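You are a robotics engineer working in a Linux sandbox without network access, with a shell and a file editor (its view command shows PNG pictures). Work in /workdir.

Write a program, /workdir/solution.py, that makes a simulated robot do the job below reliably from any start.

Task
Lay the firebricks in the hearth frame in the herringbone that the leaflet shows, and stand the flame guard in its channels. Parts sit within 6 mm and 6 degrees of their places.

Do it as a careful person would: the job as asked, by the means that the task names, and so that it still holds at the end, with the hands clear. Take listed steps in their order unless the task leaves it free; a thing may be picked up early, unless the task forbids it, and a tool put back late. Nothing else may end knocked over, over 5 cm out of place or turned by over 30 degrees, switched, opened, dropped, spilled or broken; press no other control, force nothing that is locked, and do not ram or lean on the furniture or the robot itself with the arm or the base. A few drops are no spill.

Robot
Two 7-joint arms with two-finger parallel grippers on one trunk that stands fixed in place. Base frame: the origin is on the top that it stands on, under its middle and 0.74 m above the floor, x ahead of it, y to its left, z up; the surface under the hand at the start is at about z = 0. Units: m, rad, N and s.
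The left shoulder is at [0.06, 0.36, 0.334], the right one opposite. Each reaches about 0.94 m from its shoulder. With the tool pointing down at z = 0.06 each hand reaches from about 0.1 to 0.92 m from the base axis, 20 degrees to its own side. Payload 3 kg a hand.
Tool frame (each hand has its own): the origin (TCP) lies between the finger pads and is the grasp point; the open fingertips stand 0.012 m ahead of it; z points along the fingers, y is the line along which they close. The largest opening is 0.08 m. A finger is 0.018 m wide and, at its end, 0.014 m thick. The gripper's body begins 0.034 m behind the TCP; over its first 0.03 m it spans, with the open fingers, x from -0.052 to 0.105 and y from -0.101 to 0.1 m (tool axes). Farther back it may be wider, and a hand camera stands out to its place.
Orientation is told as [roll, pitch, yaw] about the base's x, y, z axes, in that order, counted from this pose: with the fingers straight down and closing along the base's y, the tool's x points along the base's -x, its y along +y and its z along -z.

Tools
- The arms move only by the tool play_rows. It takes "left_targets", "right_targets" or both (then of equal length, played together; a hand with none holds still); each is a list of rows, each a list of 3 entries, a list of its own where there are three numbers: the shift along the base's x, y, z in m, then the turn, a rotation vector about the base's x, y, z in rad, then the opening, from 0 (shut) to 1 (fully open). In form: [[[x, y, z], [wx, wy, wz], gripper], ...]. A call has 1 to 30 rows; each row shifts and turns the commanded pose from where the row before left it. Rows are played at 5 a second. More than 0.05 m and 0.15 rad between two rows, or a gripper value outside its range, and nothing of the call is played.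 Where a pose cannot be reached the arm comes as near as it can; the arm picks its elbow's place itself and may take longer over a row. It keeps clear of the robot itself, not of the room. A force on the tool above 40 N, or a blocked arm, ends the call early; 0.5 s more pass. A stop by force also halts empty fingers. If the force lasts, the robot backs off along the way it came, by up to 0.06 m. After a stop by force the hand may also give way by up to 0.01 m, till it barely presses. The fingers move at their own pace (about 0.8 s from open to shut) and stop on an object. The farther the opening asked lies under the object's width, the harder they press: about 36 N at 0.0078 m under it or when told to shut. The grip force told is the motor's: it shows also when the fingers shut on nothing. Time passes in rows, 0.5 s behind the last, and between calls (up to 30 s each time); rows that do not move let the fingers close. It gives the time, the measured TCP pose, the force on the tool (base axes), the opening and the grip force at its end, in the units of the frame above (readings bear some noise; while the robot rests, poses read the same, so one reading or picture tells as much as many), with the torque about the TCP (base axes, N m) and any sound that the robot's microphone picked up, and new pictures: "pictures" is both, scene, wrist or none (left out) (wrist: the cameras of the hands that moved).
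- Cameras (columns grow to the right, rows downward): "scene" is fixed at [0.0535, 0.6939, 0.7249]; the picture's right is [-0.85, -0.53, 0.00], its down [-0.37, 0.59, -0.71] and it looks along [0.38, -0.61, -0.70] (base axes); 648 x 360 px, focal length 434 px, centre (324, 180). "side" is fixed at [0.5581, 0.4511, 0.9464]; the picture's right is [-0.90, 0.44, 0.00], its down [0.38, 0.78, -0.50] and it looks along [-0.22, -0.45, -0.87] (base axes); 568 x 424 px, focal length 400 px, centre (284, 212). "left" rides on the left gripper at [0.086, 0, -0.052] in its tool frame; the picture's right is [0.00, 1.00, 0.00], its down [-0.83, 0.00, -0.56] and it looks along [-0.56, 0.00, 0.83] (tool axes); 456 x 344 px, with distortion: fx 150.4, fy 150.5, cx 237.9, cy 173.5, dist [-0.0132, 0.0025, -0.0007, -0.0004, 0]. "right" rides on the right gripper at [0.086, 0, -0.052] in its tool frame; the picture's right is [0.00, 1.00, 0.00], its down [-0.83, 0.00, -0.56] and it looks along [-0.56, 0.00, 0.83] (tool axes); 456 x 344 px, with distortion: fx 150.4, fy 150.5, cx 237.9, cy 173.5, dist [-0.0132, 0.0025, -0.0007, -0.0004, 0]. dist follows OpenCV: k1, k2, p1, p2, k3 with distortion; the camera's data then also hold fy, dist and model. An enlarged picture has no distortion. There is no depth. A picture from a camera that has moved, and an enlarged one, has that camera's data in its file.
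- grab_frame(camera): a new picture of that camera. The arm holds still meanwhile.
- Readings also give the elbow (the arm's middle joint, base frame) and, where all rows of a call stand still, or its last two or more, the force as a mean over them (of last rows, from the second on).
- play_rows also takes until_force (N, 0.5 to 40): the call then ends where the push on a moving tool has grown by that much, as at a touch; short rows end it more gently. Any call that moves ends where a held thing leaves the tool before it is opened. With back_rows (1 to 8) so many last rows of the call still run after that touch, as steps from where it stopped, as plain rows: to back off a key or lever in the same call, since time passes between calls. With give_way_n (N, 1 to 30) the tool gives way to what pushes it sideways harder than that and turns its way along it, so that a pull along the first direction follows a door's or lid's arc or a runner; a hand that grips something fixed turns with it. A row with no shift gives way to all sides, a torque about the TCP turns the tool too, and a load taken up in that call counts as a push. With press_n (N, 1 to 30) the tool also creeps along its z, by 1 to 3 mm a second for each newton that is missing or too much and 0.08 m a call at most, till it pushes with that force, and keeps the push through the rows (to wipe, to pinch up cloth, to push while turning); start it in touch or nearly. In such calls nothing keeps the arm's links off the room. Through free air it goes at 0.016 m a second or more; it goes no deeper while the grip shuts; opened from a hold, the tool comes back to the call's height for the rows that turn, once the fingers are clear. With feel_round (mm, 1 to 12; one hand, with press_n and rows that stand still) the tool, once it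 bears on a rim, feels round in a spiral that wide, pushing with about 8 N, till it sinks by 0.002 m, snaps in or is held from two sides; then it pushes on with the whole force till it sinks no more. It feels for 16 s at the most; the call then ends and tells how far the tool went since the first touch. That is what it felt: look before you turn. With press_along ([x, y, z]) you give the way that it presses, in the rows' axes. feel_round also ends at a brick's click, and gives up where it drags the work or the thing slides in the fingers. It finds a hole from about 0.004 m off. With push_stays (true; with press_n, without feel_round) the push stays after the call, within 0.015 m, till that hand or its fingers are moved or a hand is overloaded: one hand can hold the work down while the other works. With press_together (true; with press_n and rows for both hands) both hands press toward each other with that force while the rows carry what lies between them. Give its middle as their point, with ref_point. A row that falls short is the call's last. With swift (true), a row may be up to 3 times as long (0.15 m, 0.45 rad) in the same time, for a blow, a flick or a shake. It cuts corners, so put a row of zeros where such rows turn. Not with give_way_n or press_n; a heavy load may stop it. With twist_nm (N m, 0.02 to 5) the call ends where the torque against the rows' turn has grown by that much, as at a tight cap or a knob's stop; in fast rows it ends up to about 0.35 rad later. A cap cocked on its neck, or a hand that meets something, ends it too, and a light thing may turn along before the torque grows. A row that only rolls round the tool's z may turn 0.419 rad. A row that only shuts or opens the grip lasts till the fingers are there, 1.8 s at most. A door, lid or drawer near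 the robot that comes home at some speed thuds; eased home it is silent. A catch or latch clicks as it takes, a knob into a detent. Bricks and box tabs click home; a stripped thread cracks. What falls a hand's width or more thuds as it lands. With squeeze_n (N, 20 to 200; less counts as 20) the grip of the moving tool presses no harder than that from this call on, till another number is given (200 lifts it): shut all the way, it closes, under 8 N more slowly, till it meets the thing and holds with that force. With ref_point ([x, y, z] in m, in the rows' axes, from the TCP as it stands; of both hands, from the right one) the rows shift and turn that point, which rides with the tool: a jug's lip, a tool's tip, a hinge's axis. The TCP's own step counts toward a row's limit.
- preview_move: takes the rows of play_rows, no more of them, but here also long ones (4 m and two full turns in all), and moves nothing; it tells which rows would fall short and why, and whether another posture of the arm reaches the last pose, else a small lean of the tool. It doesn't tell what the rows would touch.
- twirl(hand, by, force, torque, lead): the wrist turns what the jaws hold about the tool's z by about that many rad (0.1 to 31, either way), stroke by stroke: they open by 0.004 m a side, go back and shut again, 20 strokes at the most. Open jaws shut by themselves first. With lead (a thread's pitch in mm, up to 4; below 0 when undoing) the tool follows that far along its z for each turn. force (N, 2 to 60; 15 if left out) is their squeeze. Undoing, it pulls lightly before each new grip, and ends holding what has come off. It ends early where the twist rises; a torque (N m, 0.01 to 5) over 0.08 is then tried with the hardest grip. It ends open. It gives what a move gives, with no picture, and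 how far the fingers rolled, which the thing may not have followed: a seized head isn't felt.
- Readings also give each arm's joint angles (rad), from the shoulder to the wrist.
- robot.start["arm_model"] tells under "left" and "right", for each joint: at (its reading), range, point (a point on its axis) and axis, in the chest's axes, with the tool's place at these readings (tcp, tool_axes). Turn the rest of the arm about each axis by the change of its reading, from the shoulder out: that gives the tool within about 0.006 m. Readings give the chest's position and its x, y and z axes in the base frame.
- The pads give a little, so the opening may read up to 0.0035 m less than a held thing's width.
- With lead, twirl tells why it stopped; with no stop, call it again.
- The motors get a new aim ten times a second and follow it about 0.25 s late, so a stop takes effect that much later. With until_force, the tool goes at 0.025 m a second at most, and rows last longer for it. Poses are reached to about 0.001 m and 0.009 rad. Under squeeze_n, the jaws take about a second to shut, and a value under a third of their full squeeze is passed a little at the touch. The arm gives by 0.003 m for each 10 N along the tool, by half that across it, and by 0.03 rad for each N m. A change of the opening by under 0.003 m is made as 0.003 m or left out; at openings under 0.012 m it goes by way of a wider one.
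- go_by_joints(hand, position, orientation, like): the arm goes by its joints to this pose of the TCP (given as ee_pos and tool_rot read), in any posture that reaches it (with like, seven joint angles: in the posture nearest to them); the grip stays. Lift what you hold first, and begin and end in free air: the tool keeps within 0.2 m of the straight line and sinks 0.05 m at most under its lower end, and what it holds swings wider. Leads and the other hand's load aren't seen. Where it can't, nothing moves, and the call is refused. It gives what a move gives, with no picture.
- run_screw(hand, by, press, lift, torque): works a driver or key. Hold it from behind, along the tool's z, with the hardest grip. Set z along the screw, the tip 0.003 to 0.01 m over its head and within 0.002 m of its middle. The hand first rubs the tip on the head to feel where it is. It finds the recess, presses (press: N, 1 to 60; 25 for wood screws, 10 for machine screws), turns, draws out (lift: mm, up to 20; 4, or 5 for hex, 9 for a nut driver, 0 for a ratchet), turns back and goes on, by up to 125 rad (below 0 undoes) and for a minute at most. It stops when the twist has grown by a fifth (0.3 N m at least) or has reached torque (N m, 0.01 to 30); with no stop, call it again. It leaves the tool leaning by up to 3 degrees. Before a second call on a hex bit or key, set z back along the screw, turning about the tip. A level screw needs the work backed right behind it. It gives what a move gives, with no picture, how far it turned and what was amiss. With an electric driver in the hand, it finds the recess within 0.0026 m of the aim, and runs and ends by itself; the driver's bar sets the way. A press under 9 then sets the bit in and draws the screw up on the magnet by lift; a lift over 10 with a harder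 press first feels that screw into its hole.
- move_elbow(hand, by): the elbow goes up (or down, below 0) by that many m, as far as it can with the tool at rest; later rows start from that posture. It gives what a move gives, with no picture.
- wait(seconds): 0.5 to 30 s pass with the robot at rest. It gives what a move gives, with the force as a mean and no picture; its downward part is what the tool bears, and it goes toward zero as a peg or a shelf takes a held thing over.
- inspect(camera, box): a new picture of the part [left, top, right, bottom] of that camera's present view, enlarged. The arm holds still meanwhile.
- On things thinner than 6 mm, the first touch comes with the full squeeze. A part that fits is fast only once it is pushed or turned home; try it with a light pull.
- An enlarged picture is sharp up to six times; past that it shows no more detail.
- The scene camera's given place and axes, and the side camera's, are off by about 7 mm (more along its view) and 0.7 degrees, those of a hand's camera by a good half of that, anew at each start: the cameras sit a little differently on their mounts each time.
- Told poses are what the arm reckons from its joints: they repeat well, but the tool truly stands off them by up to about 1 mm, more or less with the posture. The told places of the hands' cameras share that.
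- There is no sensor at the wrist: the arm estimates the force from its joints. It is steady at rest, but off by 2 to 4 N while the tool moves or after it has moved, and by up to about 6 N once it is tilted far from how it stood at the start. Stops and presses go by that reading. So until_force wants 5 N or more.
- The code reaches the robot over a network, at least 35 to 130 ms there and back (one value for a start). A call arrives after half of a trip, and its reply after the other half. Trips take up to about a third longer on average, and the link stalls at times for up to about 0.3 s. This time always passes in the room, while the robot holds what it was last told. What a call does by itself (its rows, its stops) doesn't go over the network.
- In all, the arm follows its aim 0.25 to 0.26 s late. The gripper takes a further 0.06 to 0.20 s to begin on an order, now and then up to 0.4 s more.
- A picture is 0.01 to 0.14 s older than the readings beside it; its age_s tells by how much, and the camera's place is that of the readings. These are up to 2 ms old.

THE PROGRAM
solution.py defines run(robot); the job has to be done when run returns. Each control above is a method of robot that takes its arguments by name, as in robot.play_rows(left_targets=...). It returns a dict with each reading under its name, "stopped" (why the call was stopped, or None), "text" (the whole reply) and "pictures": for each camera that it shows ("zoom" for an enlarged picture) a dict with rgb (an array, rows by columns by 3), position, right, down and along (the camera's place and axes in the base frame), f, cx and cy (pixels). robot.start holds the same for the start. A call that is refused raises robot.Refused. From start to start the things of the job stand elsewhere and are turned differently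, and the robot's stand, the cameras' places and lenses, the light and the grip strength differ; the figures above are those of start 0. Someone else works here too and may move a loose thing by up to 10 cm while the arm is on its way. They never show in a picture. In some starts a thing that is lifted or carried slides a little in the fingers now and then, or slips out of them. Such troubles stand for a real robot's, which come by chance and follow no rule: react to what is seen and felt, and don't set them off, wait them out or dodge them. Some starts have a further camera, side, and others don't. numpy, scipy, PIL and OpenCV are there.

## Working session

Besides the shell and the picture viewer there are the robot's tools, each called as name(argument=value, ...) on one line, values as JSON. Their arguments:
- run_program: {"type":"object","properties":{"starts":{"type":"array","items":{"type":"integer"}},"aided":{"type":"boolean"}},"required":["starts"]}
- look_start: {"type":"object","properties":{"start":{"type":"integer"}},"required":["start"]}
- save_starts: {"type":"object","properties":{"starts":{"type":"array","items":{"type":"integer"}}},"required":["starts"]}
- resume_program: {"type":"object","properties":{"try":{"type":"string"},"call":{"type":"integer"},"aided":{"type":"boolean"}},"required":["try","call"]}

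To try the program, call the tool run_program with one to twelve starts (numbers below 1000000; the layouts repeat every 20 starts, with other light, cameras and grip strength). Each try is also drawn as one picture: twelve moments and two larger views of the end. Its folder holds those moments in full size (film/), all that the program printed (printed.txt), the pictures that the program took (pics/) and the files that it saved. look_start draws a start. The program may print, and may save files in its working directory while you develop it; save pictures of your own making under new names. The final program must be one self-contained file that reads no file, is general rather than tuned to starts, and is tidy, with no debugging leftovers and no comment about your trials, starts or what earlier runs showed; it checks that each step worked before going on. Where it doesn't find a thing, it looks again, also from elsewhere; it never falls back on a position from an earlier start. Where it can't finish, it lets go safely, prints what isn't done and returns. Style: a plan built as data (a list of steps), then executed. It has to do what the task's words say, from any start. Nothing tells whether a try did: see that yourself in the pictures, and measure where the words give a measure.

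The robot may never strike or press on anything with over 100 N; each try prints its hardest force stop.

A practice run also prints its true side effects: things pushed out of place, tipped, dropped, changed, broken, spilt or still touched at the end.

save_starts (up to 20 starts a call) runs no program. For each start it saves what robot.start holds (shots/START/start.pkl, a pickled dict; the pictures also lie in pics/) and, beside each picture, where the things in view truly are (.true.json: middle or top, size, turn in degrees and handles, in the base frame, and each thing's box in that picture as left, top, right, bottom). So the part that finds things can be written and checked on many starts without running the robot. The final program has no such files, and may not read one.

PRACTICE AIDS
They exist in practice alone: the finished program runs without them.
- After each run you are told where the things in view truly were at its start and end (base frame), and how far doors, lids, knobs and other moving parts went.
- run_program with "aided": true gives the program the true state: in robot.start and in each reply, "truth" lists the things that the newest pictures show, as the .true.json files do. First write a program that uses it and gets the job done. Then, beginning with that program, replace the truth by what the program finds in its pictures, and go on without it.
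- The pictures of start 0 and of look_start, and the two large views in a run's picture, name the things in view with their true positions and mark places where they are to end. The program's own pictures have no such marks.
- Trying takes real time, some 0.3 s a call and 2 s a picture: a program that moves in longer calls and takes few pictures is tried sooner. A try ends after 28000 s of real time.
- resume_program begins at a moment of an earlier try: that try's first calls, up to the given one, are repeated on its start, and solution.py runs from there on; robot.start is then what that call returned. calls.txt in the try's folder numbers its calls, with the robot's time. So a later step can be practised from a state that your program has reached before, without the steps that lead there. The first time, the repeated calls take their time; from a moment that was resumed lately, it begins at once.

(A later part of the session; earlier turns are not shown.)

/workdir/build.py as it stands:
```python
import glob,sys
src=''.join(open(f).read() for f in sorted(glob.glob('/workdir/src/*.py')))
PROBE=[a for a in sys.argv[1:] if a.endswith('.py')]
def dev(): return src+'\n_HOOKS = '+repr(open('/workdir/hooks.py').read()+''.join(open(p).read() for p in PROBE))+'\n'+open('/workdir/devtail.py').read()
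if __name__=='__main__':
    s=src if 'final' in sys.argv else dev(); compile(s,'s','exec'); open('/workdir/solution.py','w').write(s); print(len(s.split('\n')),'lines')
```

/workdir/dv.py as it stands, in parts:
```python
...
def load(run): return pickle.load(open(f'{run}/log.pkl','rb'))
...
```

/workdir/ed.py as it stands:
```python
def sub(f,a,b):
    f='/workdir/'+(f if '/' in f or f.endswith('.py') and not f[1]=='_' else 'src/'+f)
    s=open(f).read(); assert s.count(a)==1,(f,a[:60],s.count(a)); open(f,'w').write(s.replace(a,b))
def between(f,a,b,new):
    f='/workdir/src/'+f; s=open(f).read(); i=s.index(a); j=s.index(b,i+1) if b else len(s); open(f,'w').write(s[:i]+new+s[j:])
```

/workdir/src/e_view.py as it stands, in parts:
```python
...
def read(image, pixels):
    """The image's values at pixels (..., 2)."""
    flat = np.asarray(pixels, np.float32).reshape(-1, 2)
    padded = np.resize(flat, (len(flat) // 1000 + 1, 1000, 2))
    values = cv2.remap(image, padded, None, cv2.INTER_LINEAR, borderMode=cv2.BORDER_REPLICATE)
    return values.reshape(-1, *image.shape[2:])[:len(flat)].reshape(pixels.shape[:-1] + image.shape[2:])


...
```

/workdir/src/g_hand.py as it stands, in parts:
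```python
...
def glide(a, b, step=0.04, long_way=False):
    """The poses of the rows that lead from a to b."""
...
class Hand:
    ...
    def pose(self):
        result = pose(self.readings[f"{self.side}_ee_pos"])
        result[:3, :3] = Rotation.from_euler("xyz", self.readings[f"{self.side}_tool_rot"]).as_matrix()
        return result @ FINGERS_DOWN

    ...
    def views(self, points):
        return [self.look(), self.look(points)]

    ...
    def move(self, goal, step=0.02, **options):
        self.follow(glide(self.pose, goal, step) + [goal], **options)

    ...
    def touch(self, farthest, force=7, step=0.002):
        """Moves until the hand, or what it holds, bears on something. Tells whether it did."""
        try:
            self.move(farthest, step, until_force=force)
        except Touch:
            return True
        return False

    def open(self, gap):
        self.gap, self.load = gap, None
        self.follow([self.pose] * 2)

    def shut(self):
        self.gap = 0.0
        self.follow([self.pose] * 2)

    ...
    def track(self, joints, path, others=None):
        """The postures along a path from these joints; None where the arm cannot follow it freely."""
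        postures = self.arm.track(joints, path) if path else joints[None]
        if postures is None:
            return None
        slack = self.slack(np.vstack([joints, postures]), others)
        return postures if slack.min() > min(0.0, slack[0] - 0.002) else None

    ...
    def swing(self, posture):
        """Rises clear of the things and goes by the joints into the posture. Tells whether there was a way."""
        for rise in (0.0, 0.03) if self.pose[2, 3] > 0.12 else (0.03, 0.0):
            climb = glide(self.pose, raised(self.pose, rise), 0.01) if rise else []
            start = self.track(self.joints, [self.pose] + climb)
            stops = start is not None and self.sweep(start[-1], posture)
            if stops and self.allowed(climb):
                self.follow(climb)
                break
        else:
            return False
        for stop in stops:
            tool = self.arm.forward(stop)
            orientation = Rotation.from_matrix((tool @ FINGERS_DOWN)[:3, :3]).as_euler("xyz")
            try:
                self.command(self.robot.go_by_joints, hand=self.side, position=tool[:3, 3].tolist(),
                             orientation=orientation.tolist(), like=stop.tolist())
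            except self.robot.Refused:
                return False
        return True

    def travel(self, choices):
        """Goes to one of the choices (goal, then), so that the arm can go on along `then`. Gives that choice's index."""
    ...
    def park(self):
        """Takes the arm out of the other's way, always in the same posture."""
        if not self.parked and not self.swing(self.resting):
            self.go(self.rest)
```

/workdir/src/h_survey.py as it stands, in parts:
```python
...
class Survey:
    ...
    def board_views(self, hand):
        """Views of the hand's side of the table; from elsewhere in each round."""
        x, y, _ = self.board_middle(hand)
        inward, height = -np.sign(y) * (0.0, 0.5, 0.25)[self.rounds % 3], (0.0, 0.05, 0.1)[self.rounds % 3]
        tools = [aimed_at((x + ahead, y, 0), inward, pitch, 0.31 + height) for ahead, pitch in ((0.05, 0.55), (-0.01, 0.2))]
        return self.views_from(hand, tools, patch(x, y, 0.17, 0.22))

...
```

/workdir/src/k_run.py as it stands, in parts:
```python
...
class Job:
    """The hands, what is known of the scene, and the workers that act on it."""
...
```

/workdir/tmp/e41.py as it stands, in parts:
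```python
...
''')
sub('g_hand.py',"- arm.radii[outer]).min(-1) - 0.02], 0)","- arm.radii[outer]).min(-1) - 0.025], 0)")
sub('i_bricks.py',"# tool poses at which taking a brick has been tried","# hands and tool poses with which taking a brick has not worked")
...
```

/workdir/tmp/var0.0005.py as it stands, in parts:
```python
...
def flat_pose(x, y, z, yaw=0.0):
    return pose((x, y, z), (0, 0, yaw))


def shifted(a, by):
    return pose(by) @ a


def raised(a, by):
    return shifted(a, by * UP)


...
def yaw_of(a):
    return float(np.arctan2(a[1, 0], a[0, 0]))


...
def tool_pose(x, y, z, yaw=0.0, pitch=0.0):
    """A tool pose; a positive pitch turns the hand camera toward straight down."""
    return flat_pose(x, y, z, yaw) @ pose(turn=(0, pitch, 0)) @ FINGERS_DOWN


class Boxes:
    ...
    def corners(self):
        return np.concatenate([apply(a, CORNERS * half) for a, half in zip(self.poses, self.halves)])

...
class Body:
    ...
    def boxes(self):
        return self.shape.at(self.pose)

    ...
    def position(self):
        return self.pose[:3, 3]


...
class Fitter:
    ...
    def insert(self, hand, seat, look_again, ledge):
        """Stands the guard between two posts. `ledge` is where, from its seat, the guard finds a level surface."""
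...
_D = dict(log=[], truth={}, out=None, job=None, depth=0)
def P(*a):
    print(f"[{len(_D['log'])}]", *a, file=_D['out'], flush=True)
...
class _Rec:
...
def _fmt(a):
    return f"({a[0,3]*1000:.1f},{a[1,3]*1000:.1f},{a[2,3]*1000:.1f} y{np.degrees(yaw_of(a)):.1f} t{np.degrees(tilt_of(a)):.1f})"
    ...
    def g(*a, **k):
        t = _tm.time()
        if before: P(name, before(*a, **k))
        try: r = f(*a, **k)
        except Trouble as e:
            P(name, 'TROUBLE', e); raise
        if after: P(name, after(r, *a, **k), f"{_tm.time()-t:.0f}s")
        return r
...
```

resume_program(try="019_start36", call=462, aided=true)

```text
start 36: the program ran to its end; ended at 674 s after 67 calls; force stops 0; side effects: none; picture: runs/023_start36/film.png
truly, at the start (base frame, m): hearth frame middle [0.359, -0.039, 0.015], turned 170.0 degrees; long firebrick middle [0.345, -0.494, 0.019], turned -100.0 degrees; square firebrick middle [0.4, -0.379, 0.019], turned 179.0 degrees; long firebrick middle [0.335, -0.3, 0.019], turned -90.0 degrees; square firebrick middle [0.419, -0.284, 0.019], turned -178.0 degrees; long firebrick middle [0.251, -0.459, 0.019], turned 107.0 degrees; long firebrick middle [0.222, -0.293, 0.019], turned -109.0 degrees; long firebrick middle [0.322, 0.212, 0.019], turned -93.0 degrees; long firebrick middle [0.471, 0.369, 0.019], turned -151.0 degrees; long firebrick middle [0.207, 0.19, 0.019], turned -104.0 degrees; square firebrick middle [0.408, 0.223, 0.019], turned -93.0 degrees; square firebrick middle [0.486, 0.268, 0.019], turned 27.0 degrees; long firebrick middle [0.21, 0.31, 0.019], turned -126.0 degrees; flame guard middle [0.5, -0.365, 0.038], turned -90.0 degrees; firebrick hearth leaflet middle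 [0.639, -0.064, 0.133], turned -90.0 degrees; parts board middle [0.365, -0.366, 0.017], turned -90.0 degrees
truly, at the end (base frame, m): hearth frame middle [0.359, -0.039, 0.015], turned 170.0 degrees; long firebrick middle [0.459, -0.048, 0.015], turned -100.0 degrees; square firebrick middle [0.445, -0.122, 0.015], turned 80.0 degrees; long firebrick middle [0.32, 0.03, 0.015], turned 80.0 degrees; square firebrick middle [0.346, -0.102, 0.015], turned -100.0 degrees; long firebrick middle [0.272, -0.089, 0.015], turned 169.0 degrees; long firebrick middle [0.4, -0.087, 0.015], turned -100.0 degrees; long firebrick middle [0.262, -0.011, 0.015], turned -100.0 degrees; long firebrick middle [0.448, 0.03, 0.015], turned 170.0 degrees; long firebrick middle [0.39, -0.01, 0.015], turned 170.0 degrees; square firebrick middle [0.375, 0.044, 0.015], turned -10.0 degrees; square firebrick middle [0.275, 0.062, 0.015], turned 80.0 degrees; long firebrick middle [0.33, -0.049, 0.015], turned -10.0 degrees; flame guard middle [0.308, -0.363, 0.01], turned -91.0 degrees; parts board middle [0.367, -0.364, 0.017], turned -90.0 degrees; firebrick hearth leaflet middle [0.643, -0.064, 0.133], turned -89.0 degrees
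CRASH , in park
    self.go(self.rest)
    ~~~~~~~^^^^^^^^^^^
  File "solution.py", line 1150, in go
    self.travel([(goal, ())])
    ~~~~~~~~~~~^^^^^^^^^^^^^^
  File "solution.py", line 1147, in travel
    raise Trouble(f"the {self.side} arm finds no way")
<run_path>.Trouble: the right arm finds no way
```

```bash
cd /workdir; cut -c1-330 runs/023_start36/out.txt
```

```text
[6] measure_guard (500.6,-364.1,37.6 y90.0 t0.2) m0.94/341 err[ 0.6  0.9 -0.4] 0.0/0.2 holders 0.96 3s
[17] take right 0.0029 (501.1,-363.2,87.7 y90.0 t0.1) m0.94/341 err[ 0.1  0.8 -0.3] 0.0/0.1 q[-0.   0.2  0.1  2.6 -0.   0.4 -1.4] 15s
[18] GUARD {'centre': [0.501, -0.364, 0.087], 'size': [0.22, 0.003, 0.06], 'yaw': -90.0, 'tilt': 0, 'foot_top_z': [0.057, 0.118]} tool (501.1,-303.2,106.8 y-90.0 t0.1) 0.0029 32.7 [1.8, -0.8, -3.3] [0.09, 0.21, -0.13]
[20] GUARD {'centre': [0.501, -0.364, 0.087], 'size': [0.22, 0.003, 0.06], 'yaw': -90.0, 'tilt': 0, 'foot_top_z': [0.057, 0.117]} tool (501.2,-303.2,106.8 y-90.0 t0.1) 0.0029 33.0 [1.7, -0.9, -3.3] [0.09, 0.19, -0.14]
[21] touch False short [ 0.2 -0.5  2.5] F[0.6, -2.7, 4.6] (501.2,-363.8,38.6 y89.8 t0.3) m0.94/341 err[0.2 1.2 0.6] -0.2/0.3 6s
[22] GUARD {'centre': [0.501, -0.365, 0.038], 'size': [0.22, 0.003, 0.06], 'yaw': -90.0, 'tilt': 0, 'foot_top_z': [0.008, 0.068]} tool (501.4,-303.7,57.3 y-90.2 t0.3) 0.0029 32.8 [0.6, -2.7, 4.6] [0.18, 0.25, 0.03]
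[25] GUARD {'centre': [0.501, -0.364, 0.038], 'size': [0.22, 0.003, 0.06], 'yaw': -90.0, 'tilt': 0, 'foot_top_z': [0.008, 0.068]} tool (501.0,-303.5,105.2 y-90.1 t0.3) 0.0239 0.0 [2.6, 0.0, 0.0] [-0.04, 0.34, -0.09]
[30] measure_guard (501.7,-363.3,37.8 y89.5 t0.3) m0.96/344 err[ 0.7  0.7 -0.2] -0.5/0.3 holders 0.96 4s
[41] take right 0.0029 (502.0,-363.3,88.5 y89.6 t0.3) m0.96/344 err[-0.   0.7 -0.5] -0.4/0.3 q[ 0.   0.2  0.2  2.6 -0.1  0.4 -1.3] 15s
[42] GUARD {'centre': [0.502, -0.364, 0.088], 'size': [0.22, 0.003, 0.06], 'yaw': -90.0, 'tilt': 0, 'foot_top_z': [0.058, 0.119]} tool (502.5,-273.4,107.8 y-90.4 t0.3) 0.0029 33.1 [2.7, -0.7, -3.9] [0.25, 0.1, -0.26]
[44] GUARD {'centre': [0.502, -0.364, 0.088], 'size': [0.22, 0.003, 0.06], 'yaw': -90.0, 'tilt': 1, 'foot_top_z': [0.057, 0.119]} tool (502.5,-273.5,107.8 y-90.4 t0.3) 0.0029 32.9 [2.9, -0.8, -3.9] [0.28, 0.14, -0.27]
[45] touch False short [-0.4  0.6  1.3] F[3.6, -0.2, 0.4] (501.7,-363.0,38.7 y89.7 t0.5) m0.96/344 err[-0.3  1.   0.7] -0.3/0.5 6s
[46] GUARD {'centre': [0.502, -0.364, 0.038], 'size': [0.22, 0.003, 0.06], 'yaw': -90.0, 'tilt': 0, 'foot_top_z': [0.008, 0.068]} tool (502.1,-272.9,57.1 y-90.3 t0.5) 0.0029 33.3 [3.6, -0.2, 0.4] [0.07, 0.53, -0.04]
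[49] GUARD {'centre': [0.502, -0.364, 0.038], 'size': [0.22, 0.003, 0.06], 'yaw': -90.0, 'tilt': 0, 'foot_top_z': [0.008, 0.068]} tool (502.1,-273.5,106.4 y-90.3 t0.5) 0.0239 0.1 [2.3, 0.4, -0.9] [-0.13, 0.22, -0.03]
[54] measure_guard (502.2,-363.0,37.9 y89.3 t0.4) m0.96/342 err[ 0.2  1.  -0.1] -0.7/0.4 holders 0.96 4s
[62] take right 0.0029 (502.2,-363.0,87.1 y88.9 t0.3) m0.96/342 err[0.2 1.  0.1] -0.1/0.3 q[-0.1  0.1  0.1  2.6 -0.   0.4 -1.5] 13s
[65] TEXT right hand out of reach, approached as far as the arm can: row 2 (row 2: joint 4 at its end (1 is at the shoulder); short by 0.019 m and 0.0 rad) right joints allow a turn about the tool's z of: [2.618, -1.222]
[67] GUARD {'centre': [0.308, -0.363, 0.01], 'size': [0.22, 0.003, 0.06], 'yaw': -91.0, 'tilt': 90, 'foot_top_z': [0.008, 0.011]} tool (321.5,-363.3,106.2 y-91.1 t0.3) 0.0299 0.1 [2.7, -0.6, 0.1] [-0.04, 0.25, -0.05]
[67] swing False right -> [-0.1 -0.7  0.1  2.4  0.   1.4 -0. ] off 2.368 0s
[67] swing False right -> [-0.1 -0.7  0.1  2.3  0.   1.5 -0. ] off 2.368 0s
[67] swing False right -> [ 0.1 -0.7 -0.1  2.3 -0.   1.5  0. ] off 2.446 0s
[67] swing False right -> [-0.2 -0.7  0.2  2.3  0.1  1.5 -0.1] off 2.377 0s
[67] swing False right -> [-0.1 -0.7  0.1  2.4  0.   1.4 -0. ] off 2.368 0s
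[67] swing False right -> [ 0.1 -0.7 -0.1  2.4 -0.   1.4  0. ] off 2.446 0s
[67] swing False right -> [-0.2 -0.7  0.2  2.4  0.1  1.4 -0.1] off 2.370 0s
[67] swing False right -> [-0.1 -0.7  0.1  2.2  0.   1.6 -0. ] off 2.368 0s
[67] swing False right -> [ 0.1 -0.7 -0.1  2.2 -0.   1.6  0. ] off 2.446 0s
[67] swing False right -> [-0.2 -0.7  0.2  2.2  0.1  1.6 -0.1] off 2.390 0s
[67] Traceback (most recent call last):
  File "solution.py", line 1915, in run
    try: _run(_Rec(robot))
         ~~~~^^^^^^^^^^^^^
  File "<string>", line 37, in run
  File "solution.py", line 1159, in park
    self.go(self.rest)
    ~~~~~~~^^^^^^^^^^^
  File "solution.py", line 1150, in go
    self.travel([(goal, ())])
    ~~~~~~~~~~~^^^^^^^^^^^^^^
  File "solution.py", line 1147, in travel
    raise Trouble(f"the {self.side} arm finds no way")
<run_path>.Trouble: the right arm finds no way
```

```bash
cd /workdir; tail -4 runs/023_start36/calls.txt | cut -c1-150; head -3 runs/023_start36/calls.txt | cut -c1-150; python - <<'E'
import pickle,glob
for d in sorted(glob.glob('runs/01[89]_start*')+glob.glob('runs/021_start*')):
    s,l=pickle.load(open(d+'/log.pkl','rb')); last=None; out=[]
    for k,c in enumerate(l):
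        if isinstance(c[2],str): continue
        for t in c[2].get('truth') or []:
            if 'leaflet' in t['name']:
                p=t['centre'][:2]
                if last and abs(p[0]-last[0])+abs(p[1]-last[1])>0.0015: out.append((k,round((p[0]-last[0])*1000),round((p[1]-last[1])*1000)))
                last=p
    if out: print(d,len(l),out)
E
```

```text
526 671.3 s play_rows
527 672.3 s play_rows
528 673.9 s wait
529 673.9 s inspect
1 2.0 s go_by_joints
2 2.1 s preview_move
3 4.3 s play_rows
```

```bash
cd /workdir; cat > tmp/e1.py <<'E'
import sys; sys.path.insert(0,'.')
from ed import *
sub('g_hand.py','''        for rise in (0.0, 0.03) if self.pose[2, 3] > 0.12 else (0.03, 0.0):
            climb = glide(self.pose, raised(self.pose, rise), 0.01) if rise else []
            start = self.track(self.joints, [self.pose] + climb)
''','''        climbs = [glide(self.pose, shifted(self.pose, (outward, 0, 0.03)), 0.01) for outward in (0.0, 0.03)]
        for climb in [[]] + climbs if self.pose[2, 3] > 0.12 else climbs + [[]]:
            start = self.track(self.joints, climb)
''')
E
python tmp/e1.py; cat > tmp/p2.py <<'E'
exec(open('/workdir/tmp/pG.txt').read()) if 0 else None
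def G(hand):
    hand.robot.inspect(camera='scene',box=[0,0,600,340]); t=[t for t in _D['truth'] if t['name']=='flame guard']; P('GUARD',t and {k:v for k,v in t[0].items() if k not in('name','box','size')}, 'tool',_fmt(hand.pose),hand.opening,hand.readings[hand.side+'_gripper_force'],hand.readings[hand.side+'_wrist_force']); return t and t[0]
def run(robot):
    job=Job(robot); f=job.fitter; hand=job.hands[1]; g=job.scene.guard
    hand.park(); job.survey.board_views(hand); t=G(hand)
    g.pose=flat_pose(*t['centre'][:2],0.0095,np.radians(t['yaw']))@pose(turn=(np.pi/2,0,0))
    for lift in (0.0,0.0005):
        ways=[(tool_pose(*g.position[:2],0.06,yaw_of(g.pose)+k*np.pi),[tool_pose(*g.position[:2],0.02,yaw_of(g.pose)+k*np.pi)]) for k in (0,1)]
        hand.gap=0.078; above,(low,)=ways[hand.travel(ways)]; hand.views(g.boxes.corners())
        hand.move(raised(low,0.008)); hand.touch(raised(low,-0.006),6,0.001); G(hand)
        hand.move(raised(hand.pose,lift),0.001); G(hand); hand.shut(); G(hand); z=hand.pose
        hand.move(raised(hand.pose,0.06),0.01); G(hand); hand.views(g.boxes.corners())
        hand.move(raised(hand.pose,0.1)@pose(turn=(0.6,0,0)),0.02); G(hand)
        hand.move(raised(z,0.01),0.02); hand.touch(z,6); hand.open(0.078); hand.move(above); G(hand)
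E
cp tmp/state_019_start36_462.pkl tmp/state_023_start36_529.pkl; python mkres.py 023_start36 529 tmp/p2.py
```

```text
ok
```

resume_program(try="023_start36", call=529, aided=true)

```text
start 36: the program ran to its end; ended at 708 s after 34 calls; force stops 0; side effects: flame guard is still touched; picture: runs/024_start36/film.png
truly, at the start (base frame, m): hearth frame middle [0.359, -0.039, 0.015], turned 170.0 degrees; long firebrick middle [0.345, -0.494, 0.019], turned -100.0 degrees; square firebrick middle [0.4, -0.379, 0.019], turned 179.0 degrees; long firebrick middle [0.335, -0.3, 0.019], turned -90.0 degrees; square firebrick middle [0.419, -0.284, 0.019], turned -178.0 degrees; long firebrick middle [0.251, -0.459, 0.019], turned 107.0 degrees; long firebrick middle [0.222, -0.293, 0.019], turned -109.0 degrees; long firebrick middle [0.322, 0.212, 0.019], turned -93.0 degrees; long firebrick middle [0.471, 0.369, 0.019], turned -151.0 degrees; long firebrick middle [0.207, 0.19, 0.019], turned -104.0 degrees; square firebrick middle [0.408, 0.223, 0.019], turned -93.0 degrees; square firebrick middle [0.486, 0.268, 0.019], turned 27.0 degrees; long firebrick middle [0.21, 0.31, 0.019], turned -126.0 degrees; flame guard middle [0.5, -0.365, 0.038], turned -90.0 degrees; firebrick hearth leaflet middle [0.639, -0.064, 0.133], turned -90.0 degrees; parts board middle [0.365, -0.366, 0.017], turned -90.0 degrees
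truly, at the end (base frame, m): hearth frame middle [0.359, -0.039, 0.015], turned 170.0 degrees; long firebrick middle [0.459, -0.048, 0.015], turned -100.0 degrees; square firebrick middle [0.445, -0.122, 0.015], turned 80.0 degrees; long firebrick middle [0.32, 0.03, 0.015], turned 80.0 degrees; square firebrick middle [0.346, -0.102, 0.015], turned -100.0 degrees; long firebrick middle [0.272, -0.089, 0.015], turned 169.0 degrees; long firebrick middle [0.4, -0.087, 0.015], turned -100.0 degrees; long firebrick middle [0.262, -0.011, 0.015], turned -100.0 degrees; long firebrick middle [0.448, 0.03, 0.015], turned 170.0 degrees; long firebrick middle [0.39, -0.01, 0.015], turned 170.0 degrees; square firebrick middle [0.375, 0.044, 0.015], turned -10.0 degrees; square firebrick middle [0.275, 0.062, 0.015], turned 80.0 degrees; long firebrick middle [0.33, -0.049, 0.015], turned -10.0 degrees; flame guard middle [0.312, -0.363, 0.122], turned -91.0 degrees; parts board middle [0.367, -0.364, 0.017], turned -90.0 degrees; firebrick hearth leaflet middle [0.643, -0.064, 0.133], turned -89.0 degrees
CRASH tion.py", line 984, in move
    self.follow(glide(self.pose, goal, step) + [goal], **options)
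    ~~~~~~~~~~~^^^^^^^^^^^^^^^^^^^^^^^^^^^^^^^^^^^^^^^^^^^^^^^^^^
  File "solution.py", line 981, in follow
    raise Trouble(f"the {self.side} arm fell short")
<run_path>.Trouble: the right arm fell short
```

```bash
cd /workdir; cut -c1-260 runs/024_start36/out.txt; ls runs/024_start36/pics | grep png | tr '\n' ' '
```

```text
[6] swing True right -> [-0.1 -0.7  0.1  2.4  0.   1.4 -0. ] off 0.008 4s
[15] GUARD {'centre': [0.308, -0.363, 0.01], 'yaw': -91.0, 'tilt': 90, 'foot_top_z': [0.008, 0.011]} tool (302.5,-404.3,264.5 y-151.5 t11.2) 0.0796 0.1 [3.9, -0.4, -0.8]
[18] swing True right -> [ 0.8  0.2 -0.9  2.7 -2.6 -0.4  0.9] off 0.066 3s
[24] STOP play_rows stopped in row 9 (right hand): the force on the tool changed by as much as was asked; the commanded pose now lies on the row's line, as far along as the tool got
[24] touch True short [ 0.5 -0.4  6.3] F[0.6, -0.9, 1.9] None 1s
[25] GUARD {'centre': [0.308, -0.363, 0.009], 'yaw': -91.0, 'tilt': 90, 'foot_top_z': [0.008, 0.011]} tool (308.5,-363.4,20.3 y-91.0 t0.1) 0.0796 0.1 [0.6, -0.9, 1.9]
[27] GUARD {'centre': [0.308, -0.363, 0.009], 'yaw': -91.0, 'tilt': 90, 'foot_top_z': [0.008, 0.011]} tool (308.4,-363.2,20.3 y-91.0 t0.1) 0.0796 0.1 [0.5, -0.9, 2.2]
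[29] GUARD {'centre': [0.309, -0.363, 0.01], 'yaw': -91.0, 'tilt': 90, 'foot_top_z': [0.008, 0.011]} tool (308.7,-363.3,20.5 y-91.0 t0.1) 0.0595 32.9 [2.1, -2.1, 2.7]
[31] GUARD {'centre': [0.308, -0.362, 0.069], 'yaw': -91.0, 'tilt': 90, 'foot_top_z': [0.067, 0.072]} tool (308.0,-362.5,80.4 y-91.0 t0.3) 0.0595 33.3 [2.5, -0.4, -1.6]
[34] TEXT right hand out of reach, approached as far as the arm can: row 4 (row 4: joint 3, 4 at its end (1 is at the shoulder); short by 0.015 m and 0.105 rad) right joints allow a turn about the tool's z of: [1.92, -4.189]
[34] Traceback (most recent call last):
  File "solution.py", line 1915, in run
    try: _run(_Rec(robot))
         ~~~~^^^^^^^^^^^^^
  File "<string>", line 37, in run
  File "solution.py", line 984, in move
    self.follow(glide(self.pose, goal, step) + [goal], **options)
    ~~~~~~~~~~~^^^^^^^^^^^^^^^^^^^^^^^^^^^^^^^^^^^^^^^^^^^^^^^^^^
  File "solution.py", line 981, in follow
    raise Trouble(f"the {self.side} arm fell short")
<run_path>.Trouble: the right arm fell short

577_zoom.png 586_zoom.png 587_zoom.png 590_zoom.png 591_zoom.png 592_zoom.png 598_zoom.png 599_zoom.png 602_zoom.png 604_zoom.png 606_zoom.png 608_zoom.png 609_zoom.png 610_zoom.png 
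```

```bash
cd /workdir; python - <<'E'
import cv2,numpy as np
f=lambda n:cv2.resize(cv2.imread(f'runs/024_start36/pics/{n}_zoom.png'),(456,344))
cv2.imwrite('tmp/m.png',np.vstack([np.hstack([f(586),f(590),f(591)]),np.hstack([f(598),f(599),f(609)])]))
E
```

```text
(no output)
```

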